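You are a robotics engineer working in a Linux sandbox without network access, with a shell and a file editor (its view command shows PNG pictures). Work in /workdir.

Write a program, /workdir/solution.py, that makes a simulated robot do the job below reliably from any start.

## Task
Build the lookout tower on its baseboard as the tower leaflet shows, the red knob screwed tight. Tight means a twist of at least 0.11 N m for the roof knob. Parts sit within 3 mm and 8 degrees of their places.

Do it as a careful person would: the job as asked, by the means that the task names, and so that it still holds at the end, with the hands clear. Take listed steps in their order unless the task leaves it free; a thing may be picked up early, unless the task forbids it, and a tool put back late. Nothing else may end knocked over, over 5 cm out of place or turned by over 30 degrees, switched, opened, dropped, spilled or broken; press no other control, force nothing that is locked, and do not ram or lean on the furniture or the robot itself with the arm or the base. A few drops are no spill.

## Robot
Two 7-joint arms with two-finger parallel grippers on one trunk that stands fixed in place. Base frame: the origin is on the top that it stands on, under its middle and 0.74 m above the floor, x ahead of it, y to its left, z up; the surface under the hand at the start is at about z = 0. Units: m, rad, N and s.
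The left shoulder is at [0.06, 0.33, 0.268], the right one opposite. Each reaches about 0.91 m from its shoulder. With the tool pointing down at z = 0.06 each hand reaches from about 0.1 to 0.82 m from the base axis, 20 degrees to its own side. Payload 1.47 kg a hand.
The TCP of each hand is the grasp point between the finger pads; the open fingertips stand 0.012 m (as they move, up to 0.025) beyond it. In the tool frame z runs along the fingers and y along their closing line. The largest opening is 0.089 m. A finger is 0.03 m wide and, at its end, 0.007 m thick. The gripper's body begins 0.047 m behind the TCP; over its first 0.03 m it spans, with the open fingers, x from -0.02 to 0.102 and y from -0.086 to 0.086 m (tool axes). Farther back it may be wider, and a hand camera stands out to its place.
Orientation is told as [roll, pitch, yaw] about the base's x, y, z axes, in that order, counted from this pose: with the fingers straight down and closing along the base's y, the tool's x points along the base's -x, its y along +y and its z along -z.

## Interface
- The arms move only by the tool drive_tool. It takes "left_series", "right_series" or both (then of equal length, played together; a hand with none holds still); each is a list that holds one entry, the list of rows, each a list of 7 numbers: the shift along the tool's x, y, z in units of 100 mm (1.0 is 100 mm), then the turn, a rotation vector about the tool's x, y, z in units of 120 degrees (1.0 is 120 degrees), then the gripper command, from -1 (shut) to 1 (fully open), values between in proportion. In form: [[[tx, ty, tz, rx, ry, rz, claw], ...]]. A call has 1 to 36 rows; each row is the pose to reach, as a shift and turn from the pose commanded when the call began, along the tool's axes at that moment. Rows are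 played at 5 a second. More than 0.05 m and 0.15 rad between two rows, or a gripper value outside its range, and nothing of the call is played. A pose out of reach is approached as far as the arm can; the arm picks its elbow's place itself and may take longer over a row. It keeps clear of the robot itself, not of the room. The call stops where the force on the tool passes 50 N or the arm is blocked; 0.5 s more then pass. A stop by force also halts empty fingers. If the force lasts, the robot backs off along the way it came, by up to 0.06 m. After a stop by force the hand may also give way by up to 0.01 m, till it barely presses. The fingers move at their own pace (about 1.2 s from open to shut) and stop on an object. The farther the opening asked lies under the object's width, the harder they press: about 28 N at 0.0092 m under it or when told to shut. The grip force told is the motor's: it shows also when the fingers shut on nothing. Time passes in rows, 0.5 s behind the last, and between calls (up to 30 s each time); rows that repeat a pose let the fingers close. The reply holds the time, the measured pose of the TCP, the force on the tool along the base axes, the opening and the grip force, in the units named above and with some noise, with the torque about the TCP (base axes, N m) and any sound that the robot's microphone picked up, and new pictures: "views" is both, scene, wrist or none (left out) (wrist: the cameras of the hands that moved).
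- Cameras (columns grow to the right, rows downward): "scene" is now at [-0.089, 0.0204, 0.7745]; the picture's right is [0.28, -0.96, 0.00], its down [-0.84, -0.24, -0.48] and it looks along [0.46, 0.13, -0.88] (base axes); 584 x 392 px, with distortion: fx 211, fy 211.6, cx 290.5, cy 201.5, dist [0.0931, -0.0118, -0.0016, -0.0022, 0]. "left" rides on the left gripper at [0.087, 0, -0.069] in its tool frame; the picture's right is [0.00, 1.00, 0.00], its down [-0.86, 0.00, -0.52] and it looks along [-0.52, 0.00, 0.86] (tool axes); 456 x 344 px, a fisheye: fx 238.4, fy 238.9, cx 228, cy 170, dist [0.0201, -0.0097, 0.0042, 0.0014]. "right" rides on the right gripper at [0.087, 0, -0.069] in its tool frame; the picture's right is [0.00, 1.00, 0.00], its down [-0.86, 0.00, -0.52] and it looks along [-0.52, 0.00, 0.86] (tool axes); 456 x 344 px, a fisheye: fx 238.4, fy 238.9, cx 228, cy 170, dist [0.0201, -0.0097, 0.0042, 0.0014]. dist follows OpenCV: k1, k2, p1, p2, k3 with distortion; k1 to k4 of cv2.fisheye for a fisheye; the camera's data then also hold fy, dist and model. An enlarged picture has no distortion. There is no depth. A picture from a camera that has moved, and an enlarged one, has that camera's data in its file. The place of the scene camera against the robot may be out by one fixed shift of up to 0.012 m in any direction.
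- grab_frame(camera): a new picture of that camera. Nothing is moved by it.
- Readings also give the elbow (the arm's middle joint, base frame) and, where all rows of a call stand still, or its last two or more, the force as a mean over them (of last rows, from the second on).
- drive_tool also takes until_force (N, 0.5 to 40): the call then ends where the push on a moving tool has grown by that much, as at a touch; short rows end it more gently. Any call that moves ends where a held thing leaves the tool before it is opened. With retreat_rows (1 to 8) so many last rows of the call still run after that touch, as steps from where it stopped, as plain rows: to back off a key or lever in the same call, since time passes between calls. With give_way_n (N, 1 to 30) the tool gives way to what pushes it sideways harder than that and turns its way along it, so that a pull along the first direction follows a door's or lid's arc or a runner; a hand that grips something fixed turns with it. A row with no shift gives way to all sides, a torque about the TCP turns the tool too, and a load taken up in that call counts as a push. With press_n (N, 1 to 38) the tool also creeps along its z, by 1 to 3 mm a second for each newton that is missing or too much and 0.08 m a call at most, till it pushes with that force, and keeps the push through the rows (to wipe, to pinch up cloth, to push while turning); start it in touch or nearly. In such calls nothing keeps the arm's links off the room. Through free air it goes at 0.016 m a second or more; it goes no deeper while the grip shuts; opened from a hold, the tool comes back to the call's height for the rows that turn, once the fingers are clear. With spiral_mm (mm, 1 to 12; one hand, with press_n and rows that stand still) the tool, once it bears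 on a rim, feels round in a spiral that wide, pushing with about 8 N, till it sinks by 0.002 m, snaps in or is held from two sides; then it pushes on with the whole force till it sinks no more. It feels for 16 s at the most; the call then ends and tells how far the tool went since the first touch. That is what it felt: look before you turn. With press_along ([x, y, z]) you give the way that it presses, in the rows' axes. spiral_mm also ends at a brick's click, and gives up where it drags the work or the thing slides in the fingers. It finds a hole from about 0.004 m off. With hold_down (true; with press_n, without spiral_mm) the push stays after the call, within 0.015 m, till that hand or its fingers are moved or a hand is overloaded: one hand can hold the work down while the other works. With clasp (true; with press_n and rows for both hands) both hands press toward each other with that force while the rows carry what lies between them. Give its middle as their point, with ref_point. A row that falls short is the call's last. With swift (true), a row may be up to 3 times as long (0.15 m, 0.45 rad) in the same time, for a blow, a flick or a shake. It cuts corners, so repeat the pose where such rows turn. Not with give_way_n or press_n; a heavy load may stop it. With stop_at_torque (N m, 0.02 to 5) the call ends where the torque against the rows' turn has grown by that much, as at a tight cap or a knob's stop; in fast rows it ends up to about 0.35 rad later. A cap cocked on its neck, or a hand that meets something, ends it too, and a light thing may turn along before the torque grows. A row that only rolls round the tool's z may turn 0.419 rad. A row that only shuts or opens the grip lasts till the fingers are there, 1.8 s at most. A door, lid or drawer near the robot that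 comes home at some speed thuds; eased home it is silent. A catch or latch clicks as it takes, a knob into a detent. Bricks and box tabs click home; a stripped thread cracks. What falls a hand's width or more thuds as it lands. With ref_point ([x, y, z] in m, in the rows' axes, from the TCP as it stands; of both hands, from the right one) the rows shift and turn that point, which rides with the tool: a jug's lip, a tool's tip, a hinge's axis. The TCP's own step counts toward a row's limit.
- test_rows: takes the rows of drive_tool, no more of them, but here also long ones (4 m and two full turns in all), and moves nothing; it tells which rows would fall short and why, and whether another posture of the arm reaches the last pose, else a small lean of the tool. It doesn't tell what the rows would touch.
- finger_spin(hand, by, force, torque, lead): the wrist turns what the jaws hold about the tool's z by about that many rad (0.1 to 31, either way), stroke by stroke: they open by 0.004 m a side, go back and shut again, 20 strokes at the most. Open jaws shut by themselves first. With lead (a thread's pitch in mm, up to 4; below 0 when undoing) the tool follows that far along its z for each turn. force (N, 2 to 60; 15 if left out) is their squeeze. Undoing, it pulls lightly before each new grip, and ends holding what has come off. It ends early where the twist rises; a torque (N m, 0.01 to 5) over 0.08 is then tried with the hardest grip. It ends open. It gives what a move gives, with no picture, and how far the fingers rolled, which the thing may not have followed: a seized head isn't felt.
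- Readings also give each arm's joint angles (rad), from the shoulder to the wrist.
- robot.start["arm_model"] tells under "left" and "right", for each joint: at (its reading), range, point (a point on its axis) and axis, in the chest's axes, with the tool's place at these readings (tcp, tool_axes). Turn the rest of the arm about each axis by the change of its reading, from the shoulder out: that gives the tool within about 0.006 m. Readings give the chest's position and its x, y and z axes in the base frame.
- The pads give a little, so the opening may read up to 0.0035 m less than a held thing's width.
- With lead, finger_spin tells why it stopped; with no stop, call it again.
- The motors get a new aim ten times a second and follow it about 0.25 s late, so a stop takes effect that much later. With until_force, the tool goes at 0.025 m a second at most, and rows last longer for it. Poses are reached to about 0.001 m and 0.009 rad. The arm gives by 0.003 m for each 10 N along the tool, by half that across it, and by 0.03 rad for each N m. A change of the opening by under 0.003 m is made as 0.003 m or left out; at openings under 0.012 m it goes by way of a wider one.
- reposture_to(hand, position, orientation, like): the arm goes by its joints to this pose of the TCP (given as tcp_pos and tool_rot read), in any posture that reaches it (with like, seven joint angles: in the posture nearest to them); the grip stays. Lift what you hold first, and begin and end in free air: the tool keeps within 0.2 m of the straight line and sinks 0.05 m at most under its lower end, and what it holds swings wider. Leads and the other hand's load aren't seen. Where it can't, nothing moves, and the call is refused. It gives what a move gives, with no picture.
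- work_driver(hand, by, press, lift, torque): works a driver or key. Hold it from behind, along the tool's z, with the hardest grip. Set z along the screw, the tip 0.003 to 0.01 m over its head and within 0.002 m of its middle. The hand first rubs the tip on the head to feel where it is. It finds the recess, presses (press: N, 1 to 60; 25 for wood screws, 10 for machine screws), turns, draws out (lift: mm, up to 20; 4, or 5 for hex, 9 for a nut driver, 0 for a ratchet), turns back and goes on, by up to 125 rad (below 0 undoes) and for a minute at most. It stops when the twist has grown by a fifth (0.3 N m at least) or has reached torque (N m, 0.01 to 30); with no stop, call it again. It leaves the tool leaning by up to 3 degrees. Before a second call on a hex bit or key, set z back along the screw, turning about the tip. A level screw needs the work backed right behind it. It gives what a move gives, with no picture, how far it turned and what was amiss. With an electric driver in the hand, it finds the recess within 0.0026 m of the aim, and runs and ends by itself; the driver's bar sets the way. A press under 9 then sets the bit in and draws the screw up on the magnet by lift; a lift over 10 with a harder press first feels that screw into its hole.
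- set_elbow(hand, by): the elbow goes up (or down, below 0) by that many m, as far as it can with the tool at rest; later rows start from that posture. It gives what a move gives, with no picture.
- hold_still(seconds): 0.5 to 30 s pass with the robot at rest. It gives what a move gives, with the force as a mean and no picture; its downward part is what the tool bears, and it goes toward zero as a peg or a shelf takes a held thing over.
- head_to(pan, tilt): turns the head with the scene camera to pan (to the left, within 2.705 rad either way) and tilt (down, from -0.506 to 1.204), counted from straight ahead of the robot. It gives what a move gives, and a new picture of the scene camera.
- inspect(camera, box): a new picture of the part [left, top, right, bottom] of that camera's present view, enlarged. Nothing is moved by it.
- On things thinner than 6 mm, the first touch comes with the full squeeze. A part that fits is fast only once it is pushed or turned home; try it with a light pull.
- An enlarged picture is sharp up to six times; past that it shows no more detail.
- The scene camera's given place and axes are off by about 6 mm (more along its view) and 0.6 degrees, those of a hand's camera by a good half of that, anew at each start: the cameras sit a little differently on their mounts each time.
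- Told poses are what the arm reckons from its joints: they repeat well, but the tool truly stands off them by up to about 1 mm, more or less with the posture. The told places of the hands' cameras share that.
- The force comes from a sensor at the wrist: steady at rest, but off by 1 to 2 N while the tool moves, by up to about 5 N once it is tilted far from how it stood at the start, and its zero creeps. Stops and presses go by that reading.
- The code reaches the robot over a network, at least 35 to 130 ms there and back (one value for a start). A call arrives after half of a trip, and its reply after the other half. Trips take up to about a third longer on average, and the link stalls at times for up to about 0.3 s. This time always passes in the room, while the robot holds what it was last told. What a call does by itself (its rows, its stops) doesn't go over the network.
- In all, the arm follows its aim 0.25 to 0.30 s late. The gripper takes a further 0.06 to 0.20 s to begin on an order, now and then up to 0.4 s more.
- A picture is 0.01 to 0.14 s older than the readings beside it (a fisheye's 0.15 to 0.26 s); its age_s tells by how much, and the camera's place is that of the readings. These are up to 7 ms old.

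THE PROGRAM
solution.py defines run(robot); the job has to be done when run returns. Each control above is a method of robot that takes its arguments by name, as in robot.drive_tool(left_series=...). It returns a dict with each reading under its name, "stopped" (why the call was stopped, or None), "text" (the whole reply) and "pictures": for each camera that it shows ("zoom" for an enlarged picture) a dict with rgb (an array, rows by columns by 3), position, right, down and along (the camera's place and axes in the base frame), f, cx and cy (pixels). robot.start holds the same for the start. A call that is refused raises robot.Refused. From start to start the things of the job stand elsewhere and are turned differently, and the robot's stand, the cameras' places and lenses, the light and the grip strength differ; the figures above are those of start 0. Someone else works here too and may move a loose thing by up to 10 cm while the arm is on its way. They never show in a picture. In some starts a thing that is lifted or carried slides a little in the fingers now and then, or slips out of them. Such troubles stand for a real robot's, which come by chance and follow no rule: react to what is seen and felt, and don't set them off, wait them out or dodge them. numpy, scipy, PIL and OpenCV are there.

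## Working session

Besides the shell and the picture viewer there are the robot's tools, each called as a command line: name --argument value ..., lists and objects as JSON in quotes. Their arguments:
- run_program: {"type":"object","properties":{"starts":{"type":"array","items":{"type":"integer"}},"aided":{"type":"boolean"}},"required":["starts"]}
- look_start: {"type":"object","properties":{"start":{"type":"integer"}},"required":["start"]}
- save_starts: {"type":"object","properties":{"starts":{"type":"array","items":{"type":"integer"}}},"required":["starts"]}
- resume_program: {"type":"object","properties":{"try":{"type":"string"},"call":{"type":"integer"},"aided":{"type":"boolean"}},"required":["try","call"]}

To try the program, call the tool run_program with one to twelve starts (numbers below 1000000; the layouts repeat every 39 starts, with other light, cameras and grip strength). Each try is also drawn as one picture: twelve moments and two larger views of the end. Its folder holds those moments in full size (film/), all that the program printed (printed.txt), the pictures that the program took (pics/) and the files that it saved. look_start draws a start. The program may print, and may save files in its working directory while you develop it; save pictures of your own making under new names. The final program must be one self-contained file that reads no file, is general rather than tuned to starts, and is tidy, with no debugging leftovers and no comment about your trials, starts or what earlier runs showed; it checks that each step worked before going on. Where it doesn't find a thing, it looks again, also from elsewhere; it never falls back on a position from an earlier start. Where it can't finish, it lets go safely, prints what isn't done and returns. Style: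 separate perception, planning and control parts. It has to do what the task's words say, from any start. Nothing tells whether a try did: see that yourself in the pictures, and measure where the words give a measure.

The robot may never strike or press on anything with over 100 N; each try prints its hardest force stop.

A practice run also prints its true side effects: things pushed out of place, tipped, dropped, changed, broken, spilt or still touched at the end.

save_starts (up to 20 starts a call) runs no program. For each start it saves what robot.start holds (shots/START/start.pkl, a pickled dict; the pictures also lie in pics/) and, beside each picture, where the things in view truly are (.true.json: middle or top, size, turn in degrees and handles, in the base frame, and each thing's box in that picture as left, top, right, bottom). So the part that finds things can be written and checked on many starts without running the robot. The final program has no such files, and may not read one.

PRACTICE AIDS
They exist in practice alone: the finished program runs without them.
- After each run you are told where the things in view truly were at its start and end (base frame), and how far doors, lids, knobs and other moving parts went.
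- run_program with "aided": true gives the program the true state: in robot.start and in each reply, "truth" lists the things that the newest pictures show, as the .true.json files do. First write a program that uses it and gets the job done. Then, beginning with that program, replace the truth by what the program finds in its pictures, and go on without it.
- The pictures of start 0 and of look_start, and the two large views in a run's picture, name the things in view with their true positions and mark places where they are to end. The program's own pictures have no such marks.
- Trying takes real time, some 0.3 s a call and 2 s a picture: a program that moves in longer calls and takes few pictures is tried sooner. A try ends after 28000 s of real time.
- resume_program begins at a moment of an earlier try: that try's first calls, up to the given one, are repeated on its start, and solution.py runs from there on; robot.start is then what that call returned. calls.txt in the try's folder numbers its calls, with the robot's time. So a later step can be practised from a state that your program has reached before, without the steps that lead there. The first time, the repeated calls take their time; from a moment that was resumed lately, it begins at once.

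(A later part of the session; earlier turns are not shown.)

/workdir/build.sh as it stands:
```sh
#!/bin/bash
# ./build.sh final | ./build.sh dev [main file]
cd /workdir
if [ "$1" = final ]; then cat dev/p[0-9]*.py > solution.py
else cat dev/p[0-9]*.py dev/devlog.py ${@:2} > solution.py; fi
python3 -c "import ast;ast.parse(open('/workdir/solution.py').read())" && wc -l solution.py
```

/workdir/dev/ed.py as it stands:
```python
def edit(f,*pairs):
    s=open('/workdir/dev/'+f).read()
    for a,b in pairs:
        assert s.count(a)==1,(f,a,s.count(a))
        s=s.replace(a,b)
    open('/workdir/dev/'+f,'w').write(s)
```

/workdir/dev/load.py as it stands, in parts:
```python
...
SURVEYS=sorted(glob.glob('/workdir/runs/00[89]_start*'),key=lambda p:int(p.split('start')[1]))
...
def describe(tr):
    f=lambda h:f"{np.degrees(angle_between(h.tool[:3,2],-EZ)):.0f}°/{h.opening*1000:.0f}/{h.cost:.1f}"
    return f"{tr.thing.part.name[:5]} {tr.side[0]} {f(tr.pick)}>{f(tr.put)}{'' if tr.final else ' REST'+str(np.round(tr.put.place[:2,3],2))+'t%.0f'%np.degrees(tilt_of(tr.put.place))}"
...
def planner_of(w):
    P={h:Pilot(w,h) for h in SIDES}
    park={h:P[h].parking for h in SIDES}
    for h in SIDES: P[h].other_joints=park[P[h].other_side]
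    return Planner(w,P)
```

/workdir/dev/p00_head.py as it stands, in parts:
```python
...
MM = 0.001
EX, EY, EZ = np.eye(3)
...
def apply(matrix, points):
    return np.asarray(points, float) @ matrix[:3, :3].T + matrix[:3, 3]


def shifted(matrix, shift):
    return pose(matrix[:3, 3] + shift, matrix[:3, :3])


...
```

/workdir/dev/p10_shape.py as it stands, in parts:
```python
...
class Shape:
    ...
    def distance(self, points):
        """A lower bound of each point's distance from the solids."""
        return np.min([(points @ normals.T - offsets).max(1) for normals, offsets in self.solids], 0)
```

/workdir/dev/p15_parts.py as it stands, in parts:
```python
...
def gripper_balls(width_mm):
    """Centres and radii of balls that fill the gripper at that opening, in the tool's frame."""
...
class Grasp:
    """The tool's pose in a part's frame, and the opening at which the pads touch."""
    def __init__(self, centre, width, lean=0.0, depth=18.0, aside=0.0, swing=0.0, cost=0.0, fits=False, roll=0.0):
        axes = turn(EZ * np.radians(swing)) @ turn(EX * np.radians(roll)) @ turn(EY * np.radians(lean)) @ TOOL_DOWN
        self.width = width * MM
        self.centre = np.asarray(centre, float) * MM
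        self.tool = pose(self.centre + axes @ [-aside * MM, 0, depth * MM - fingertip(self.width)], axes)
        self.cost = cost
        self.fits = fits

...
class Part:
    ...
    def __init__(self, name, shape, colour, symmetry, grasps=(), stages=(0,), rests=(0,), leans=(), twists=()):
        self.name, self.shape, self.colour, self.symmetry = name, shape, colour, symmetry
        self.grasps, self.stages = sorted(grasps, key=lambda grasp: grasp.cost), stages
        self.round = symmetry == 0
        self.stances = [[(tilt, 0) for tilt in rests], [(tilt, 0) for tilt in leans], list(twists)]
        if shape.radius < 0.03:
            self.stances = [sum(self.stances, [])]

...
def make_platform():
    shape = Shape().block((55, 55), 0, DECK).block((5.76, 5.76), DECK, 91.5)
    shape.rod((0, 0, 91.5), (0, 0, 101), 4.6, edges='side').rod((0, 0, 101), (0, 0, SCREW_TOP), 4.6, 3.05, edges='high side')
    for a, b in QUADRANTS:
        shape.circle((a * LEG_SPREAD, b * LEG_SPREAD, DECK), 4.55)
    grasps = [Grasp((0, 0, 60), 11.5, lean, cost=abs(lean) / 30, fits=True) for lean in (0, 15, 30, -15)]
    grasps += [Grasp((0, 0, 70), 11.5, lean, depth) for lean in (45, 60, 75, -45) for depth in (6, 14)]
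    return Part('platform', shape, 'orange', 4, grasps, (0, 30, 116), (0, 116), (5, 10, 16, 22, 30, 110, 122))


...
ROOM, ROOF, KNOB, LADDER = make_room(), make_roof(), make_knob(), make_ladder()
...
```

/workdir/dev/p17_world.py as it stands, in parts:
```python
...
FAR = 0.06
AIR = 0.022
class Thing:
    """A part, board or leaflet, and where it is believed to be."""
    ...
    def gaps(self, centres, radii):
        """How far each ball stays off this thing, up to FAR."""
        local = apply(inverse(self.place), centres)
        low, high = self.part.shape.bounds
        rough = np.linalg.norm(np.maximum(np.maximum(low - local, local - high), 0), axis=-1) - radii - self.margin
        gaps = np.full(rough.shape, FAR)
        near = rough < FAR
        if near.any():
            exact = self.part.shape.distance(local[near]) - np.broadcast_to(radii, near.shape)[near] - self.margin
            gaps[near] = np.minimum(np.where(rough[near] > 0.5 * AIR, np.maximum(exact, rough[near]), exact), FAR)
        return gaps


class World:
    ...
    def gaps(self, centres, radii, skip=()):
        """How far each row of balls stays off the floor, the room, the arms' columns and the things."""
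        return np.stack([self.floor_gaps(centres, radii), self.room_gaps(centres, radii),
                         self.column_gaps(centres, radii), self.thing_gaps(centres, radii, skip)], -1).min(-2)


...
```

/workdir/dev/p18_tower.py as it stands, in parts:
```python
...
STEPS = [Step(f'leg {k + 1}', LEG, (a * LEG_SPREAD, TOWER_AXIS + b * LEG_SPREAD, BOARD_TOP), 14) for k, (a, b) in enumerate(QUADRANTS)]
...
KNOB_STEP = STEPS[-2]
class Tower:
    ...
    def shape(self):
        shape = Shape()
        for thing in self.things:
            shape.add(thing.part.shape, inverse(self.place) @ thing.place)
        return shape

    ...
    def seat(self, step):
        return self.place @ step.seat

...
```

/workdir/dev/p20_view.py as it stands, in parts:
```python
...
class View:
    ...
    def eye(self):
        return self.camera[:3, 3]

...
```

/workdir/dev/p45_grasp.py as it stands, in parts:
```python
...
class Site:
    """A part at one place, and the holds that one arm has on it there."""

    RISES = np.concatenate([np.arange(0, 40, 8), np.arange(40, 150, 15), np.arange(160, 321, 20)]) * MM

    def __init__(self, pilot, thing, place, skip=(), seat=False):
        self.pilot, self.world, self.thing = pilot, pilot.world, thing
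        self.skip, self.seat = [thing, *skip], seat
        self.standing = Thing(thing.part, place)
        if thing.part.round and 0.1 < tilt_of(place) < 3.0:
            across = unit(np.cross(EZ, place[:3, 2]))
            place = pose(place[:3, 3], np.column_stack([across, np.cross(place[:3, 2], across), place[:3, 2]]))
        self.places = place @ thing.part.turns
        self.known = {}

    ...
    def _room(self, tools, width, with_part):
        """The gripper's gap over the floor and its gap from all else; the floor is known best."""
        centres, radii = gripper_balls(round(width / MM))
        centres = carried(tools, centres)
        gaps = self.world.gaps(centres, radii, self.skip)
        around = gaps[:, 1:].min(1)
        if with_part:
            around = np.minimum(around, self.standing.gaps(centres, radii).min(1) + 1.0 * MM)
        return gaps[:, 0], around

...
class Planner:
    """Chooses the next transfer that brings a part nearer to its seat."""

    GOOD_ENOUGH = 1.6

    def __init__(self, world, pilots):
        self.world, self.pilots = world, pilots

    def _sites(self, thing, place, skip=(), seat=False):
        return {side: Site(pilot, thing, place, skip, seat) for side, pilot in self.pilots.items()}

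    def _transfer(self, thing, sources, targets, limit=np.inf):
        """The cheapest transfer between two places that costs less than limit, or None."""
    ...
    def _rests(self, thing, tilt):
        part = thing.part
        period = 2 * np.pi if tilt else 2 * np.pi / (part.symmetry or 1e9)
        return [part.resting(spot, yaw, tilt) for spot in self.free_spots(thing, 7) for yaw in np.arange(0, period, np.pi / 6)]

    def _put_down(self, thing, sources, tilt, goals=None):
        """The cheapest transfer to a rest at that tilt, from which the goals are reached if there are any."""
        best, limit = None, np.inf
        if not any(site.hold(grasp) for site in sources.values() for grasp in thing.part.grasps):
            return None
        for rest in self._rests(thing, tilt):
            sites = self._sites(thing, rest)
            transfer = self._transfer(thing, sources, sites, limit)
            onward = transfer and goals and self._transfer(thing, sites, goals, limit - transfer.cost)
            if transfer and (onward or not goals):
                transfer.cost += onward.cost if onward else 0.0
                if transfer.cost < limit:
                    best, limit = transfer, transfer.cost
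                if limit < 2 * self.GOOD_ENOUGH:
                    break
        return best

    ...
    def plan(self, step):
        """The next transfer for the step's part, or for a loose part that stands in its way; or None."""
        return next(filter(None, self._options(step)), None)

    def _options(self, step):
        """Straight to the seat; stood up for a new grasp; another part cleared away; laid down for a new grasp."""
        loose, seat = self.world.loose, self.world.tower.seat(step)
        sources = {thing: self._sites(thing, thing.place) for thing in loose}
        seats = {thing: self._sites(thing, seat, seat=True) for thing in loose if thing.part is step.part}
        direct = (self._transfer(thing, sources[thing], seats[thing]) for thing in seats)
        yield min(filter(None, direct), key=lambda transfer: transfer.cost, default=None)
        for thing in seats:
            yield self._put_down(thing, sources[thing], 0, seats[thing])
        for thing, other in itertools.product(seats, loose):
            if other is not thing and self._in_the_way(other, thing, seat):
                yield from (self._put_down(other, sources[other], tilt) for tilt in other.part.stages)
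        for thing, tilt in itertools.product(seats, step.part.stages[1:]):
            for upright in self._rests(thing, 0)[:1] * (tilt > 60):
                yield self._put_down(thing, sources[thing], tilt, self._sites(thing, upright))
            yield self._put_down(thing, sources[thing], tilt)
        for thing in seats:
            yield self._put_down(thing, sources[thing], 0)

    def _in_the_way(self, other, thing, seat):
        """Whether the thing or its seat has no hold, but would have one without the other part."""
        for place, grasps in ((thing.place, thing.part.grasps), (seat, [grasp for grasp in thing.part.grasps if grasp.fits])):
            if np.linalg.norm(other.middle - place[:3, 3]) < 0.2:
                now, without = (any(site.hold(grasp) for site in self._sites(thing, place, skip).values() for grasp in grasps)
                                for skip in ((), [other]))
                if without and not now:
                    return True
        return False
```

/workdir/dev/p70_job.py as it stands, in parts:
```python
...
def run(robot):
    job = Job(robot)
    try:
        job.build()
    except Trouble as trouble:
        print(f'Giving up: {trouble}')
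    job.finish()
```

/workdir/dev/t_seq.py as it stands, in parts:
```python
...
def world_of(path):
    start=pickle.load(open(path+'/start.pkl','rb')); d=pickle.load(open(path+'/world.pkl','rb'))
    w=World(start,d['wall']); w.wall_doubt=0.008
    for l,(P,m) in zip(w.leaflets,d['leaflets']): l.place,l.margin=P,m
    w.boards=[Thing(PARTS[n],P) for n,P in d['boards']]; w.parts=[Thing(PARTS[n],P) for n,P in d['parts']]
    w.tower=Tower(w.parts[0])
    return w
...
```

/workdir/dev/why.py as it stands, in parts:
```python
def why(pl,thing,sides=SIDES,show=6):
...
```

```bash
cd /workdir; sed -n 190,199p dev/p10_shape.py; cat > dev/t1.py <<'E'
exec(open('/workdir/dev/t_seq.py').read().split("if __name__")[0]); exec(open('/workdir/dev/why.py').read())
w=world_of([p for p in SURVEYS if p.endswith('start1')][-1])
for st in STEPS[:-2]:
    t=[t for t in w.loose if t.part is st.part][0]; t.place=w.tower.seat(st); w.tower.built[st]=t
K=[t for t in w.loose if t.part is KNOB][0]; K.place=shifted(K.place,EZ*0.0012)
why(planner_of(w),K,['right'],6)
g=[g for g in ROOF.grasps if g.width>0.08][10]
c,r=gripper_balls(89); T=Thing(ROOF,np.eye(4)); gaps=T.gaps(apply(g.tool,c),r); k=np.argsort(gaps)[:4]; print(gaps[k],c[k],r[k])
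E
python3 dev/t1.py
```

```text
            seen, along = self.edges_from(self.middle + 0.4 * direction)
            if len(seen):
                chosen = np.linspace(0, len(seen) - 1, points.shape[1]).astype(int)
                points[k], tangents[k] = seen[chosen] - self.middle, along[chosen]
        return directions, points, tangents

    def distance(self, points):
        """A lower bound of each point's distance from the solids."""
        return np.min([(points @ normals.T - offsets).max(1) for normals, offsets in self.solids], 0)

right {'up': 81, 'floor': 374, 'around': 187, 'way': 1}
   (np.float64(1.3), np.float64(5.1), np.float64(3.3), 34, [0.98, -0.03, -0.22], [0.01, -0.99, 0.17])
   (np.float64(-0.0), np.float64(7.6), np.float64(2.0), 34, [-0.04, -0.17, -0.99], [-0.01, 0.99, -0.17])
   (np.float64(-0.4), np.float64(1.5), np.float64(1.6), 37, [-0.02, 0.24, -0.97], [0.15, 0.96, 0.23])
   (np.float64(-1.0), np.float64(1.9), np.float64(1.0), 34, [0.3, -0.16, -0.94], [-0.01, 0.99, -0.17])
   (np.float64(-1.5), np.float64(1.0), np.float64(0.5), 34, [0.91, 0.16, -0.38], [0.2, -0.98, 0.07])
   (np.float64(-1.7), np.float64(-0.9), np.float64(2.9), 37, [0.97, -0.1, -0.22], [-0.15, -0.96, -0.23])
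[-0.00103624 -0.00103624 -0.00053143 -0.00053143] [[-0.0115      0.048      -0.01199107]
 [-0.0115     -0.048      -0.01199107]
 [-0.004      -0.048       0.00200893]
 [-0.004       0.048       0.00200893]] [0.0035 0.0035 0.0035 0.0035]
```

```bash
cd /workdir/dev && python3 - <<'E'
from ed import edit
edit('p17_world.py',("""        rough = np.linalg.norm(np.maximum(np.maximum(low - local, local - high), 0), axis=-1) - radii - self.margin
        gaps = np.full(rough.shape, FAR)
        near = rough < FAR
        if near.any():
            exact = self.part.shape.distance(local[near]) - np.broadcast_to(radii, near.shape)[near] - self.margin
            gaps[near] = np.minimum(np.where(rough[near] > 0.5 * AIR, np.maximum(exact, rough[near]), exact), FAR)
        return gaps
""","""        distances = np.linalg.norm(np.maximum(np.maximum(low - local, local - high), 0), axis=-1)
        near = distances - radii - self.margin < FAR
        if near.any():
            from_solids = self.part.shape.distance(local[near])
            distances[near] = np.where(distances[near] > 0, np.maximum(from_solids, distances[near]), from_solids)
        return np.minimum(distances - radii - self.margin, FAR)
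"""))
edit('p15_parts.py',("""    grasps += [Grasp((0, 0, 70), 11.5, lean, depth) for lean in (45, 60, 75, -45) for depth in (6, 14)]""",
"""    grasps += [Grasp((0, 0, height), 11.5, lean, depth, cost=height / 200)
               for height in (62, 78) for lean in (45, 60, 75, 90, 105, 116, -45, -60, -75) for depth in (5, 12)]"""))
edit('p45_grasp.py',
("""    def __init__(self, pilot, thing, place, skip=(), seat=False):
        self.pilot, self.world, self.thing = pilot, pilot.world, thing
        self.skip, self.seat = [thing, *skip], seat""","""    def __init__(self, pilot, thing, place, skip=(), seat=False, slack=0.0):
        self.pilot, self.world, self.thing = pilot, pilot.world, thing
        self.skip, self.seat, self.slack = [thing, *skip], seat, slack"""),
('''    """A part at one place, and the holds that one arm has on it there."""''',
 '''    """A part at one place, and the holds that one arm has on it there. `slack` is taken off the safety margins."""'''),
("around = gaps[:, 1:].min(1)\n","around = gaps[:, 1:].min(1) + self.slack\n"),
("""    def _sites(self, thing, place, skip=(), seat=False):
        return {side: Site(pilot, thing, place, skip, seat) for side, pilot in self.pilots.items()}""",
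"""    def _sites(self, thing, place, **options):
        return {side: Site(pilot, thing, place, **options) for side, pilot in self.pilots.items()}"""),
("""        return next(filter(None, self._options(step)), None)

    def _options(self, step):""","""        return next((transfer for slack in (0.0, 4 * MM) for transfer in self._options(step, slack) if transfer), None)

    def _options(self, step, slack):"""),
("sources = {thing: self._sites(thing, thing.place) for thing in loose}","sources = {thing: self._sites(thing, thing.place, slack=slack) for thing in loose}"),
("self._sites(thing, place, skip).values()","self._sites(thing, place, skip=skip).values()"),
)
E
cd ..; export OMP_NUM_THREADS=1; (timeout 400 python3 dev/t_rand.py 1 roof,platform 14 x > /tmp/a.txt 2>&1 &) ; timeout 400 python3 dev/t_seq.py 1 1 ; sleep 100; cat /tmp/a.txt
```

```text
1 175s knob l 67°/62/2.0>6°/62/0.4 REST[ 0.37 -0.24]t81 149s | knob r 41°/54/0.4>40°/54/0.1 REST[ 0.38 -0.22]t0 16s
13 roof [ 0.39 -0.13] edge -0.50 t180 z[ 0. -0.] 22s roof r 45°/89/0.8>80°/89/2.5 REST[ 0.23 -0.16]t55 17s | roof r 5°/89/1.4>30°/89/0.7 REST[ 0.24 -0.14]t30 4s | roof l 15°/56/0.5>15°/56/0.0
10 platform [ 0.31 -0.21] edge -0.45 t116 z[ 0.7 -0.6] 6s platf r 41°/40/0.3>75°/40/1.3 REST[ 0.2 -0. ]t0 6s | platf r 0°/40/0.0>0°/40/0.0
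```

```bash
cd /workdir && cat /tmp/a.txt | tail -n +3; pkill -f t_rand; cat > dev/t1.py <<'E'
exec(open('/workdir/dev/t_seq.py').read().split("if __name__")[0]); exec(open('/workdir/dev/why.py').read())
import cProfile,pstats
w=world_of([p for p in SURVEYS if p.endswith('start34')][-1])
for st in STEPS[:-2]:
    t=[t for t in w.loose if t.part is st.part][0]; t.place=w.tower.seat(st); w.tower.built[st]=t
pl=planner_of(w)
cProfile.run('tr=pl.plan(KNOB_STEP)','/tmp/prof'); print(describe(tr))
pstats.Stats('/tmp/prof').sort_stats('cumtime').print_stats(22)
E
OMP_NUM_THREADS=1 timeout 500 python3 dev/t1.py | cut -c1-150 | grep -v '^$'
```

```text
11 roof [ 0.49 -0.57] edge -0.66 t131 z[ 0.1 -0.7] 265s roof r 19°/89/0.7>19°/89/0.6 REST[ 0.38 -0.31]t131 258s | roof r 56°/89/1.5>45°/89/0.9 REST[ 0.38 -0.33]t30 6s | roof r 30°/56/0.1>0°/56/0.0
16 platform [ 0.3  -0.38] edge -0.66 t116 z[-0.1  0.9] 8s platf r 41°/40/0.3>75°/40/1.7 REST[ 0.26 -0.45]t0 6s | platf r 15°/40/0.1>15°/40/0.1
12 roof [ 0.32 -0.3 ] edge -0.55 t131 z[-0.6  0.4] 28s roof l 26°/89/1.4>75°/89/1.3 REST[ 0.17 -0.12]t30 26s | roof r 15°/89/0.9>15°/89/0.7 REST[ 0.16 -0.11]t30 | roof l 33°/56/1.0>15°/56/0.0
29 platform [ 0.33 -0.2 ] edge -0.45 t116 z[ 0.9 -0.2] 4s platf r 41°/22/0.9>75°/40/1.9 REST[ 0.3 -0.1]t0 3s | platf r 0°/40/0.0>0°/40/0.0
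10 roof [ 0.4  -0.14] edge -0.45 t180 z[0. 0.] 21s roof r 45°/89/1.0>80°/89/1.9 REST[0.17 0.06]t55 17s | roof r 5°/89/0.9>30°/89/1.4 REST[0.18 0.04]t30 4s | roof l 33°/56/0.2>15°/56/0.0
knob r 2°/54/1.6>70°/54/1.8 REST[ 0.35 -0.01]t110
Sun Jan  3 01:24:07 2027    /tmp/prof
         90731375 function calls in 147.764 seconds
   Ordered by: cumulative time
   List reduced from 261 to 22 due to restriction <22>
   ncalls  tottime  percall  cumtime  percall filename:lineno(function)
        1    0.000    0.000  147.764  147.764 {built-in method builtins.exec}
        1    0.000    0.000  147.764  147.764 <string>:1(<module>)
        1    0.000    0.000  147.764  147.764 /workdir/dev/p45_grasp.py:214(plan)
        2    0.000    0.000  147.764   73.882 /workdir/dev/p45_grasp.py:216(<genexpr>)
        1    0.000    0.000  147.764  147.764 {built-in method builtins.next}
        6    0.000    0.000  147.764   24.627 /workdir/dev/p45_grasp.py:218(_options)
        4    0.004    0.001  147.674   36.919 /workdir/dev/p45_grasp.py:184(_put_down)
      268    0.142    0.001  146.586    0.547 /workdir/dev/p45_grasp.py:137(_transfer)
   350403    0.081    0.000  144.058    0.000 /workdir/dev/p45_grasp.py:81(hold)
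    14476    0.750    0.000  143.977    0.010 /workdir/dev/p45_grasp.py:87(_best_hold)
     4694    0.478    0.000   68.285    0.015 /workdir/dev/p40_pilot.py:78(postures)
    19536    8.124    0.000   66.653    0.003 /workdir/dev/p16_arm.py:45(solve)
   456727   15.321    0.000   43.453    0.000 /workdir/dev/p17_world.py:22(gaps)
     3948    0.224    0.000   43.015    0.011 /workdir/dev/p45_grasp.py:66(_top)
   265565   33.451    0.000   41.956    0.000 /workdir/dev/p16_arm.py:19(forward)
    17361    0.142    0.000   41.177    0.002 /workdir/dev/p17_world.py:139(gaps)
    31245    0.708    0.000   34.229    0.001 /workdir/dev/p17_world.py:118(thing_gaps)
    13045    0.101    0.000   27.015    0.002 /workdir/dev/p45_grasp.py:45(_room)
    13884    0.419    0.000   24.113    0.002 /workdir/dev/p40_pilot.py:51(link_gaps)
     4231    0.111    0.000   21.994    0.005 /workdir/dev/p40_pilot.py:66(hand_gaps)
  2160433   17.511    0.000   17.511    0.000 {method 'reduce' of 'numpy.ufunc' objects}
```

```bash
cd /workdir/dev && python3 - <<'E'
from ed import edit
edit('p45_grasp.py',("""        for rest in self._rests(thing, tilt):
            sites = self._sites(thing, rest)
            transfer = self._transfer(thing, sources, sites, limit)
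            onward""","""        for tried, rest in enumerate(self._rests(thing, tilt)):
            if limit < self.GOOD_ENOUGH + 0.06 * tried:
                break
            sites = self._sites(thing, rest)
            transfer = self._transfer(thing, sources, sites, limit)
            onward"""),
("""                if limit < 2 * self.GOOD_ENOUGH:
                    break
""",""),("GOOD_ENOUGH = 1.6","GOOD_ENOUGH = 3.0"))
E
cd ..; cat > dev/digest.sh <<'E'
#!/bin/bash
# digest.sh run-prefix : notable events of each start
for d in /workdir/runs/$1*; do echo "== $(basename $d)"
grep -v '^    \.' $d/log.txt | grep -E 'TROUBLE|REST|short|spin True|hunt|Error|REFUSED|^#[0-9]+ find' | awk '/ short /{ s=$(NF-1)+0; if (s<2.2 && s>-3) next } /^#[0-9]+ find/{ if ($1=="#56" || substr($1,2)+0<62) next } {print}' | sed -e 's/transfer //' -e 's/np.float64//g' -e 's/array//' | cut -c1-${2:-150}; done
E
chmod +x dev/digest.sh; ./build.sh dev
```

```text
2604 solution.py
```

run_program --starts '[0,1,8,10,12,14,17,21,30,34]'

```text
start 0: the program ran to its end; ended at 1280 s after 538 calls; force stops 0; side effects: none; picture: runs/017_start0/film.png
truly, at the start (base frame, m): tower baseboard middle [0.347, 0.149, 0.018], turned 90.0 degrees; tower leg middle [0.239, 0.595, 0.067], turned -99.0 degrees; tower leg middle [0.229, 0.534, 0.067], turned -99.0 degrees; tower leg middle [0.22, 0.473, 0.067], turned -99.0 degrees; tower leg middle [0.211, 0.412, 0.067], turned -99.0 degrees; brace frame middle [0.371, 0.532, 0.022], turned -99.0 degrees; tower platform middle [0.181, -0.165, 0.061], turned -178.0 degrees; lookout room middle [0.309, -0.27, 0.031], turned 26.0 degrees; tower roof middle [0.408, -0.113, 0.027], turned -15.0 degrees; toy ladder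 middle [0.5, 0.423, 0.051], turned -98.0 degrees; roof knob middle [0.231, -0.266, 0.021], turned 78.0 degrees; tower leaflet middle [0.604, -0.075, 0.133], turned -90.0 degrees; lookout board middle [0.32, -0.181, 0.005], turned -76.0 degrees; trestle board middle [0.314, 0.49, 0.009], turned -99.0 degrees
truly, at the end (base frame, m): tower baseboard middle [0.347, 0.149, 0.018], turned 89.0 degrees; tower leg middle [0.368, 0.113, 0.079], turned -126.0 degrees; tower leg middle [0.368, 0.185, 0.079], turned -162.0 degrees; tower leg middle [0.296, 0.185, 0.079], turned -171.0 degrees; tower leg middle [0.296, 0.114, 0.079], turned -158.0 degrees; brace frame middle [0.332, 0.149, 0.074], turned 179.0 degrees; tower platform middle [0.332, 0.149, 0.178], turned 89.0 degrees; lookout room middle [0.332, 0.149, 0.16], turned 89.0 degrees; tower roof middle [0.332, 0.149, 0.2], turned 89.0 degrees; toy ladder middle [0.4, 0.149, 0.089], turned -91.0 degrees; roof knob middle [0.332, 0.149, 0.234], turned -154.0 degrees; long rough log middle [0.218, -0.57, 0.137], turned -91.0 degrees; long notched log middle [0.372, -0.549, 0.145], turned -91.0 degrees; short rough log middle [0.172, -0.55, 0.137], turned -92.0 degrees; longest rough log middle [0.305, -0.6, 0.137], turned -89.0 degrees; long notched log middle [0.407, -0.55, 0.145], turned -91.0 degrees
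truly, parts that move: mitre lock knob turns from 0 (shut) to 120 (open) degrees: -0 at the start, -0 to -0 on the way, -0 at the end; mitre gauge head turns from 0 (shut) to 60 (open) degrees: -0 at the start, -0 to -0 on the way, -0 at the end
knob: the hand met something
knob: the knob is not where it was
ladder: the ladder is not where it was
The tower is built.
calls 538 pics 134 cpu 184

start 1: the program ran to its end; ended at 1192 s after 480 calls; force stops 0; side effects: none; picture: runs/017_start1/film.png
truly, at the start (base frame, m): tower baseboard middle [0.289, 0.015, 0.018], turned -156.0 degrees; tower leg middle [0.193, 0.46, 0.067], turned -84.0 degrees; tower leg middle [0.2, 0.398, 0.067], turned -84.0 degrees; tower leg middle [0.206, 0.337, 0.067], turned -84.0 degrees; tower leg middle [0.213, 0.275, 0.067], turned -84.0 degrees; brace frame middle [0.337, 0.432, 0.022], turned -84.0 degrees; tower platform middle [0.239, -0.195, 0.061], turned 28.0 degrees; lookout room middle [0.274, -0.364, 0.031], turned 47.0 degrees; tower roof middle [0.409, -0.307, 0.027], turned -167.0 degrees; toy ladder middle [0.405, 0.274, 0.077], turned 152.0 degrees; roof knob middle [0.498, -0.23, 0.016], turned -21.0 degrees; tower leaflet middle [0.604, -0.175, 0.133], turned -90.0 degrees; lookout board middle [0.325, -0.265, 0.005], turned -90.0 degrees; steamer leaflet middle [0.604, 0.285, 0.133], turned -90.0 degrees; trestle board middle [0.293, 0.377, 0.009], turned -84.0 degrees
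truly, at the end (base frame, m): tower baseboard middle [0.286, 0.017, 0.018], turned -158.0 degrees; tower leg middle [0.312, 0.049, 0.079], turned -112.0 degrees; tower leg middle [0.272, -0.044, 0.079], turned -165.0 degrees; tower leg middle [0.339, -0.017, 0.079], turned 136.0 degrees; tower leg middle [0.245, 0.022, 0.079], turned -152.0 degrees; brace frame middle [0.292, 0.003, 0.074], turned -158.0 degrees; tower platform middle [0.292, 0.003, 0.178], turned -158.0 degrees; lookout room middle [0.291, 0.003, 0.16], turned -68.0 degrees; tower roof middle [0.291, 0.003, 0.2], turned -68.0 degrees; toy ladder middle [0.266, 0.066, 0.089], turned 22.0 degrees; roof knob middle [0.292, 0.003, 0.234], turned 27.0 degrees; long notched log middle [0.372, -0.649, 0.145], turned -91.0 degrees; short rough log middle [0.172, -0.65, 0.137], turned -92.0 degrees; long rough log middle [0.218, -0.67, 0.137], turned -91.0 degrees; shortest rough log middle [0.125, -0.64, 0.137], turned -90.0 degrees; long notched log middle [0.407, -0.65, 0.145], turned -91.0 degrees
knob: the fingers missed the knob
knob: the knob is not where it was
The tower is built.
calls 480 pics 120 cpu 296

start 8: the program ran to its end; ended at 1077 s after 445 calls; force stops 0; side effects: none; picture: runs/017_start8/film.png
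truly, at the start (base frame, m): tower baseboard middle [0.279, 0.056, 0.018], turned -61.0 degrees; tower leg middle [0.227, 0.479, 0.067], turned -102.0 degrees; tower leg middle [0.213, 0.419, 0.067], turned -102.0 degrees; tower leg middle [0.2, 0.358, 0.067], turned -102.0 degrees; tower leg middle [0.187, 0.297, 0.067], turned -102.0 degrees; brace frame middle [0.354, 0.407, 0.022], turned -102.0 degrees; tower platform middle [0.211, -0.15, 0.061], turned 74.0 degrees; lookout room middle [0.394, -0.281, 0.031], turned -47.0 degrees; tower roof middle [0.433, -0.177, 0.027], turned 179.0 degrees; toy ladder middle [0.427, 0.382, 0.077], turned 93.0 degrees; roof knob middle [0.288, -0.398, 0.021], turned 31.0 degrees; tower leaflet middle [0.604, -0.175, 0.133], turned -90.0 degrees; lookout board middle [0.335, -0.279, 0.005], turned -96.0 degrees; steamer leaflet middle [0.604, 0.285, 0.133], turned -90.0 degrees; trestle board middle [0.295, 0.369, 0.009], turned -102.0 degrees
truly, at the end (base frame, m): tower baseboard middle [0.279, 0.057, 0.018], turned -61.0 degrees; tower leg middle [0.243, 0.077, 0.079], turned 58.0 degrees; tower leg middle [0.278, 0.015, 0.079], turned -110.0 degrees; tower leg middle [0.341, 0.051, 0.079], turned -80.0 degrees; tower leg middle [0.305, 0.113, 0.079], turned -41.0 degrees; brace frame middle [0.292, 0.064, 0.074], turned -61.0 degrees; tower platform middle [0.292, 0.064, 0.178], turned 120.0 degrees; lookout room middle [0.292, 0.065, 0.16], turned 30.0 degrees; tower roof middle [0.292, 0.064, 0.2], turned -61.0 degrees; toy ladder middle [0.233, 0.03, 0.089], turned -60.0 degrees; roof knob middle [0.292, 0.064, 0.234], turned -151.0 degrees; long notched log middle [0.372, -0.649, 0.145], turned -91.0 degrees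; short rough log middle [0.172, -0.65, 0.137], turned -92.0 degrees; long rough log middle [0.218, -0.67, 0.137], turned -91.0 degrees; shortest rough log middle [0.125, -0.64, 0.137], turned -90.0 degrees; long notched log middle [0.407, -0.65, 0.145], turned -91.0 degrees
lookout room: something has been moved
The tower is built.
calls 445 pics 114 cpu 141

start 10: the program ran to its end; ended at 1031 s after 443 calls; force stops 0; side effects: none; picture: runs/017_start10/film.png
truly, at the start (base frame, m): tower baseboard middle [0.343, 0.178, 0.018], turned 69.0 degrees; tower leg middle [0.24, 0.571, 0.067], turned -88.0 degrees; tower leg middle [0.242, 0.509, 0.067], turned -88.0 degrees; tower leg middle [0.244, 0.447, 0.067], turned -88.0 degrees; tower leg middle [0.245, 0.385, 0.067], turned -88.0 degrees; brace frame middle [0.381, 0.532, 0.022], turned -88.0 degrees; tower platform middle [0.231, -0.254, 0.061], turned 77.0 degrees; lookout room middle [0.397, -0.224, 0.031], turned -98.0 degrees; tower roof middle [0.37, -0.033, 0.027], turned 171.0 degrees; toy ladder middle [0.097, 0.577, 0.007], turned 69.0 degrees; roof knob middle [0.349, -0.138, 0.021], turned -11.0 degrees; tower leaflet middle [0.604, -0.075, 0.133], turned -90.0 degrees; lookout board middle [0.329, -0.165, 0.005], turned -81.0 degrees; trestle board middle [0.333, 0.48, 0.009], turned -88.0 degrees
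truly, at the end (base frame, m): tower baseboard middle [0.344, 0.178, 0.018], turned 69.0 degrees; tower leg middle [0.35, 0.137, 0.079], turned 135.0 degrees; tower leg middle [0.376, 0.204, 0.079], turned 169.0 degrees; tower leg middle [0.309, 0.23, 0.079], turned -139.0 degrees; tower leg middle [0.283, 0.162, 0.079], turned -134.0 degrees; brace frame middle [0.33, 0.183, 0.074], turned 159.0 degrees; tower platform middle [0.33, 0.183, 0.178], turned 70.0 degrees; lookout room middle [0.33, 0.183, 0.16], turned -20.0 degrees; tower roof middle [0.33, 0.184, 0.2], turned -111.0 degrees; toy ladder middle [0.393, 0.159, 0.089], turned -111.0 degrees; roof knob middle [0.33, 0.183, 0.234], turned 84.0 degrees; long rough log middle [0.218, -0.57, 0.137], turned -91.0 degrees; long notched log middle [0.372, -0.549, 0.145], turned -90.0 degrees; short rough log middle [0.172, -0.55, 0.137], turned -91.0 degrees; longest rough log middle [0.305, -0.6, 0.137], turned -89.0 degrees; long notched log middle [0.407, -0.55, 0.145], turned -91.0 degrees
truly, parts that move: mitre lock knob turns from 0 (shut) to 120 (open) degrees: -0 at the start, -0 to -0 on the way, -0 at the end; mitre gauge head turns from 0 (shut) to 60 (open) degrees: -0 at the start, -0 to -0 on the way, -0 at the end
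platform: the hand met something
The tower is built.
calls 443 pics 111 cpu 102

start 12: the program ran to its end; ended at 1219 s after 533 calls; force stops 0; side effects: none; picture: runs/017_start12/film.png
truly, at the start (base frame, m): tower baseboard middle [0.272, 0.035, 0.018], turned 66.0 degrees; tower leg middle [0.234, 0.485, 0.067], turned -93.0 degrees; tower leg middle [0.231, 0.423, 0.067], turned -93.0 degrees; tower leg middle [0.228, 0.361, 0.067], turned -93.0 degrees; tower leg middle [0.225, 0.299, 0.067], turned -93.0 degrees; brace frame middle [0.372, 0.435, 0.022], turned -93.0 degrees; tower platform middle [0.184, -0.212, 0.06], turned -157.0 degrees; lookout room middle [0.208, -0.379, 0.031], turned 156.0 degrees; tower roof middle [0.34, -0.194, 0.027], turned -176.0 degrees; toy ladder middle [0.197, 0.174, 0.007], turned 168.0 degrees; roof knob middle [0.336, -0.392, 0.021], turned 98.0 degrees; tower leaflet middle [0.603, -0.185, 0.133], turned -90.0 degrees; steamer leaflet middle [0.604, 0.285, 0.133], turned -90.0 degrees; lookout board middle [0.333, -0.292, 0.005], turned -91.0 degrees; trestle board middle [0.319, 0.387, 0.009], turned -93.0 degrees
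truly, at the end (base frame, m): tower baseboard middle [0.272, 0.035, 0.018], turned 66.0 degrees; tower leg middle [0.276, -0.007, 0.079], turned 115.0 degrees; tower leg middle [0.305, 0.059, 0.079], turned -56.0 degrees; tower leg middle [0.239, 0.088, 0.079], turned -110.0 degrees; tower leg middle [0.211, 0.022, 0.079], turned -135.0 degrees; brace frame middle [0.258, 0.04, 0.074], turned 66.0 degrees; tower platform middle [0.258, 0.041, 0.178], turned 156.0 degrees; lookout room middle [0.258, 0.041, 0.16], turned 67.0 degrees; tower roof middle [0.258, 0.04, 0.2], turned -114.0 degrees; toy ladder middle [0.32, 0.013, 0.089], turned -114.0 degrees; roof knob middle [0.258, 0.041, 0.234], turned -65.0 degrees; long notched log middle [0.372, -0.649, 0.145], turned -91.0 degrees; short rough log middle [0.172, -0.65, 0.137], turned -92.0 degrees; long rough log middle [0.218, -0.67, 0.137], turned -91.0 degrees; shortest rough log middle [0.125, -0.64, 0.137], turned -90.0 degrees; long notched log middle [0.407, -0.65, 0.145], turned -91.0 degrees
truly, parts that move: mitre lock knob turns from 0 (shut) to 120 (open) degrees: -0 at the start, -0 to -0 on the way, -0 at the end; mitre gauge head turns from 0 (shut) to 60 (open) degrees: -0 at the start, -0 to -0 on the way, -0 at the end
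platform: the hand met something
ladder: the ladder is not where it was
The tower is built.
calls 533 pics 134 cpu 118

start 14: the program ran to its end; ended at 1013 s after 420 calls; force stops 0; side effects: none; picture: runs/017_start14/film.png
truly, at the start (base frame, m): tower baseboard middle [0.307, 0.13, 0.018], turned -108.0 degrees; tower leg middle [0.247, 0.51, 0.067], turned -90.0 degrees; tower leg middle [0.247, 0.448, 0.067], turned -90.0 degrees; tower leg middle [0.247, 0.386, 0.067], turned -90.0 degrees; tower leg middle [0.247, 0.324, 0.067], turned -90.0 degrees; brace frame middle [0.387, 0.467, 0.022], turned -90.0 degrees; tower platform middle [0.185, -0.152, 0.061], turned 30.0 degrees; lookout room middle [0.245, -0.31, 0.031], turned 14.0 degrees; tower roof middle [0.363, -0.181, 0.027], turned -59.0 degrees; toy ladder middle [0.147, 0.369, 0.068], turned -83.0 degrees; roof knob middle [0.315, -0.34, 0.021], turned 87.0 degrees; steamer leaflet middle [0.604, 0.285, 0.133], turned -90.0 degrees; tower leaflet middle [0.595, -0.164, 0.133], turned -91.0 degrees; trestle board middle [0.337, 0.417, 0.009], turned -90.0 degrees; long notched log middle [0.477, -0.65, 0.145], turned -90.0 degrees; long notched log middle [0.442, -0.65, 0.145], turned -90.0 degrees
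truly, at the end (base frame, m): tower baseboard middle [0.307, 0.13, 0.018], turned -108.0 degrees; tower leg middle [0.298, 0.171, 0.079], turned 57.0 degrees; tower leg middle [0.277, 0.102, 0.079], turned -155.0 degrees; tower leg middle [0.345, 0.081, 0.079], turned 170.0 degrees; tower leg middle [0.367, 0.15, 0.079], turned 167.0 degrees; brace frame middle [0.322, 0.126, 0.074], turned -108.0 degrees; tower platform middle [0.321, 0.126, 0.178], turned 163.0 degrees; lookout room middle [0.321, 0.126, 0.16], turned 73.0 degrees; tower roof middle [0.321, 0.126, 0.2], turned 73.0 degrees; toy ladder middle [0.257, 0.147, 0.089], turned -108.0 degrees; roof knob middle [0.321, 0.126, 0.234], turned 13.0 degrees; long notched log middle [0.372, -0.649, 0.145], turned -90.0 degrees; short rough log middle [0.172, -0.65, 0.137], turned -91.0 degrees; long rough log middle [0.218, -0.67, 0.137], turned -91.0 degrees; shortest rough log middle [0.125, -0.64, 0.137], turned -90.0 degrees; long notched log middle [0.407, -0.65, 0.145], turned -91.0 degrees
truly, parts that move: mitre gauge head turns from 0 (shut) to 60 (open) degrees: -0 at the start, -0 to -0 on the way, -0 at the end
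The tower is built.
calls 420 pics 104 cpu 93

start 17: the program ran to its end; ended at 409 s after 221 calls; force stops 0; side effects: tower leg is still touched; picture: runs/017_start17/film.png
truly, at the start (base frame, m): tower baseboard middle [0.259, 0.005, 0.018], turned -14.0 degrees; tower leg middle [0.179, 0.381, 0.067], turned -90.0 degrees; tower leg middle [0.179, 0.319, 0.067], turned -90.0 degrees; tower leg middle [0.18, 0.257, 0.067], turned -90.0 degrees; tower leg middle [0.18, 0.195, 0.067], turned -90.0 degrees; brace frame middle [0.319, 0.339, 0.022], turned -90.0 degrees; tower platform middle [0.187, -0.228, 0.061], turned 96.0 degrees; lookout room middle [0.241, -0.487, 0.029], turned 107.0 degrees; tower roof middle [0.386, -0.229, 0.026], turned 21.0 degrees; toy ladder middle [0.232, 0.223, 0.077], turned -31.0 degrees; roof knob middle [0.27, -0.357, 0.021], turned 140.0 degrees; tower leaflet middle [0.589, -0.259, 0.133], turned -90.0 degrees; lookout board middle [0.3, -0.352, 0.005], turned -101.0 degrees; steamer leaflet middle [0.604, 0.185, 0.133], turned -90.0 degrees; trestle board middle [0.269, 0.288, 0.009], turned -90.0 degrees
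truly, at the end (base frame, m): tower baseboard middle [0.259, 0.005, 0.018], turned -14.0 degrees; tower leg middle [0.219, -0.007, 0.079], turned 31.0 degrees; tower leg middle [0.179, 0.319, 0.067], turned -90.0 degrees; tower leg middle [0.18, 0.257, 0.067], turned -90.0 degrees; tower leg middle [0.18, 0.195, 0.105], turned -90.0 degrees; brace frame middle [0.319, 0.339, 0.022], turned -90.0 degrees; tower platform middle [0.187, -0.228, 0.061], turned 96.0 degrees; lookout room middle [0.241, -0.487, 0.029], turned 107.0 degrees; tower roof middle [0.386, -0.229, 0.026], turned 21.0 degrees; toy ladder middle [0.232, 0.223, 0.077], turned -31.0 degrees; roof knob middle [0.27, -0.357, 0.021], turned 140.0 degrees; trestle board middle [0.269, 0.288, 0.009], turned -90.0 degrees; steamer leaflet middle [0.604, 0.185, 0.133], turned -90.0 degrees
truly, parts that move: mitre lock knob turns from 0 (shut) to 120 (open) degrees: -0 at the start, -0 to -0 on the way, -0 at the end
leg 1: the hand met something
leg 1: the hand met something
leg 1: something has been moved
leg 2: the hand met something
leg 2: the hand met something
leg 2: the hand met something
leg 2: the hand met something
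leg 2: the hand met something
leg 2: the hand met something
leg 2: the hand met something
leg 2: the hand met something
leg 2: the hand met something
leg 2: the hand met something
leg 2: the hand met something
leg 2: the hand met something
Giving up: the leg 2 could not be fitted
While clearing the right hand: the hand met something
While clearing the right hand: the hand met something
Not done: leg 2, leg 3, leg 4, brace frame, platform, lookout room, roof, knob, ladder
calls 221 pics 51 cpu 67

start 21: the program ran to its end; ended at 1242 s after 525 calls; force stops 0; side effects: none; picture: runs/017_start21/film.png
truly, at the start (base frame, m): tower baseboard middle [0.348, 0.088, 0.018], turned 114.0 degrees; tower leg middle [0.221, 0.539, 0.067], turned -86.0 degrees; tower leg middle [0.226, 0.477, 0.067], turned -86.0 degrees; tower leg middle [0.231, 0.416, 0.067], turned -86.0 degrees; tower leg middle [0.235, 0.354, 0.067], turned -86.0 degrees; brace frame middle [0.364, 0.507, 0.022], turned -86.0 degrees; tower platform middle [0.195, -0.139, 0.061], turned -171.0 degrees; lookout room middle [0.177, -0.248, 0.031], turned 171.0 degrees; tower roof middle [0.411, -0.184, 0.027], turned 88.0 degrees; toy ladder middle [0.511, 0.386, 0.07], turned 157.0 degrees; roof knob middle [0.477, -0.309, 0.012], turned 147.0 degrees; tower leaflet middle [0.588, -0.076, 0.133], turned -89.0 degrees; lookout board middle [0.294, -0.198, 0.005], turned -97.0 degrees; steamer leaflet middle [0.604, 0.385, 0.133], turned -90.0 degrees; trestle board middle [0.318, 0.453, 0.009], turned -86.0 degrees
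truly, at the end (base frame, m): tower baseboard middle [0.347, 0.087, 0.018], turned 114.0 degrees; tower leg middle [0.381, 0.063, 0.079], turned -131.0 degrees; tower leg middle [0.352, 0.129, 0.079], turned 67.0 degrees; tower leg middle [0.286, 0.099, 0.079], turned 99.0 degrees; tower leg middle [0.316, 0.034, 0.079], turned 125.0 degrees; brace frame middle [0.334, 0.081, 0.074], turned 114.0 degrees; tower platform middle [0.333, 0.081, 0.178], turned -66.0 degrees; lookout room middle [0.333, 0.081, 0.16], turned 24.0 degrees; tower roof middle [0.333, 0.081, 0.2], turned 114.0 degrees; toy ladder middle [0.395, 0.109, 0.089], turned -66.0 degrees; roof knob middle [0.333, 0.081, 0.234], turned 155.0 degrees; long rough log middle [0.218, -0.57, 0.137], turned -91.0 degrees; long notched log middle [0.372, -0.549, 0.145], turned -90.0 degrees; short rough log middle [0.172, -0.55, 0.137], turned -91.0 degrees; longest rough log middle [0.305, -0.6, 0.137], turned -89.0 degrees; long notched log middle [0.407, -0.55, 0.145], turned -91.0 degrees
truly, parts that move: mitre gauge head turns from 0 (shut) to 60 (open) degrees: -0 at the start, -0 to -0 on the way, -0 at the end
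lookout room: the hand met something
ladder: the ladder is not where it was
ladder: the ladder is not where it was
solution.py:2059: UserWarning: Gimbal lock detected. Setting third angle to zero since it is not possible to uniquely determine all angles.
  self.travel(hold.high)
ladder: the ladder is not where it was
The tower is built.
calls 525 pics 125 cpu 168

start 30: the program ran to its end; ended at 677 s after 379 calls; force stops 0; side effects: none; picture: runs/017_start30/film.png
truly, at the start (base frame, m): tower baseboard middle [0.283, -0.067, 0.018], turned 159.0 degrees; tower leg middle [0.188, 0.402, 0.067], turned -94.0 degrees; tower leg middle [0.184, 0.341, 0.067], turned -94.0 degrees; tower leg middle [0.18, 0.279, 0.067], turned -94.0 degrees; tower leg middle [0.176, 0.217, 0.067], turned -94.0 degrees; brace frame middle [0.325, 0.35, 0.022], turned -94.0 degrees; tower platform middle [0.218, -0.307, 0.061], turned 25.0 degrees; lookout room middle [0.437, -0.443, 0.031], turned -148.0 degrees; tower roof middle [0.445, -0.288, 0.027], turned -91.0 degrees; toy ladder middle [0.221, 0.186, 0.077], turned -54.0 degrees; roof knob middle [0.22, -0.478, 0.021], turned 76.0 degrees; long rough log middle [0.218, -0.77, 0.137], turned -91.0 degrees; short rough log middle [0.172, -0.75, 0.137], turned -91.0 degrees; shortest rough log middle [0.125, -0.74, 0.137], turned -90.0 degrees; longest rough log middle [0.305, -0.8, 0.137], turned -89.0 degrees; long notched log middle [0.372, -0.749, 0.145], turned -90.0 degrees
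truly, at the end (base frame, m): tower baseboard middle [0.283, -0.067, 0.018], turned 159.0 degrees; tower leg middle [0.324, -0.06, 0.079], turned -120.0 degrees; tower leg middle [0.257, -0.035, 0.079], turned -34.0 degrees; tower leg middle [0.232, -0.102, 0.079], turned -46.0 degrees; tower leg middle [0.176, 0.217, 0.067], turned -94.0 degrees; brace frame middle [0.325, 0.35, 0.022], turned -94.0 degrees; tower platform middle [0.218, -0.307, 0.061], turned 25.0 degrees; lookout room middle [0.437, -0.443, 0.031], turned -148.0 degrees; tower roof middle [0.445, -0.288, 0.027], turned -91.0 degrees; toy ladder middle [0.221, 0.186, 0.077], turned -54.0 degrees; roof knob middle [0.22, -0.478, 0.021], turned 76.0 degrees; long notched log middle [0.372, -0.749, 0.145], turned -90.0 degrees; short rough log middle [0.172, -0.75, 0.137], turned -91.0 degrees; long rough log middle [0.218, -0.77, 0.137], turned -91.0 degrees; shortest rough log middle [0.125, -0.74, 0.137], turned -90.0 degrees; mitre lock knob middle [0.017, -0.72, 0.187], turned to -0.0 degrees (shut 0.0, open 120.0)
truly, parts that move: mitre lock knob turns from 0 (shut) to 120 (open) degrees: -0 at the start, -0 to -0 on the way, -0 at the end
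leg 3: the hand met something
leg 4: the hand met something
leg 4: the hand met something
leg 4: the hand met something
leg 4: the hand met something
leg 4: the hand met something
leg 4: the hand met something
leg 4: the hand met something
leg 4: the hand met something
leg 4: the hand met something
leg 4: the hand met something
leg 4: the hand met something
leg 4: the hand met something
Giving up: the leg 4 could not be fitted
Not done: leg 4, brace frame, platform, lookout room, roof, knob, ladder
calls 379 pics 86 cpu 74

start 34: the program ran to its end; ended at 1137 s after 469 calls; force stops 0; side effects: none; picture: runs/017_start34/film.png
truly, at the start (base frame, m): tower baseboard middle [0.25, 0.209, 0.018], turned 179.0 degrees; tower leg middle [0.18, 0.602, 0.067], turned -88.0 degrees; tower leg middle [0.182, 0.54, 0.067], turned -88.0 degrees; tower leg middle [0.184, 0.478, 0.067], turned -88.0 degrees; tower leg middle [0.186, 0.416, 0.067], turned -88.0 degrees; brace frame middle [0.321, 0.564, 0.022], turned -88.0 degrees; tower platform middle [0.186, -0.161, 0.061], turned -28.0 degrees; lookout room middle [0.366, -0.245, 0.031], turned -151.0 degrees; tower roof middle [0.393, -0.096, 0.027], turned 76.0 degrees; toy ladder middle [0.269, 0.472, 0.077], turned 81.0 degrees; roof knob middle [0.348, -0.362, 0.017], turned -124.0 degrees; tower leaflet middle [0.582, -0.101, 0.133], turned -92.0 degrees; trestle board middle [0.273, 0.512, 0.009], turned -88.0 degrees; lookout board middle [0.316, -0.205, 0.005], turned -88.0 degrees
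truly, at the end (base frame, m): tower baseboard middle [0.25, 0.209, 0.018], turned 179.0 degrees; tower leg middle [0.215, 0.23, 0.079], turned -148.0 degrees; tower leg middle [0.286, 0.229, 0.079], turned -171.0 degrees; tower leg middle [0.214, 0.158, 0.079], turned 174.0 degrees; tower leg middle [0.285, 0.157, 0.079], turned -177.0 degrees; brace frame middle [0.25, 0.194, 0.074], turned -91.0 degrees; tower platform middle [0.25, 0.194, 0.178], turned -90.0 degrees; lookout room middle [0.25, 0.193, 0.16], turned -90.0 degrees; tower roof middle [0.25, 0.194, 0.2], turned 180.0 degrees; toy ladder middle [0.251, 0.262, 0.089], turned 179.0 degrees; roof knob middle [0.25, 0.194, 0.234], turned -174.0 degrees; long rough log middle [0.218, -0.57, 0.137], turned -91.0 degrees; long notched log middle [0.372, -0.549, 0.145], turned -90.0 degrees; short rough log middle [0.172, -0.55, 0.137], turned -91.0 degrees; longest rough log middle [0.305, -0.6, 0.137], turned -89.0 degrees; long notched log middle [0.407, -0.55, 0.145], turned -91.0 degrees
truly, parts that move: mitre lock knob turns from 0 (shut) to 120 (open) degrees: -0 at the start, -0 to -0 on the way, -0 at the end; mitre gauge head turns from 0 (shut) to 60 (open) degrees: -0 at the start, -0 to -0 on the way, -0 at the end
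knob: the fingers met something over the knob
knob: the knob is not where it was
The tower is built.
calls 469 pics 118 cpu 371
```

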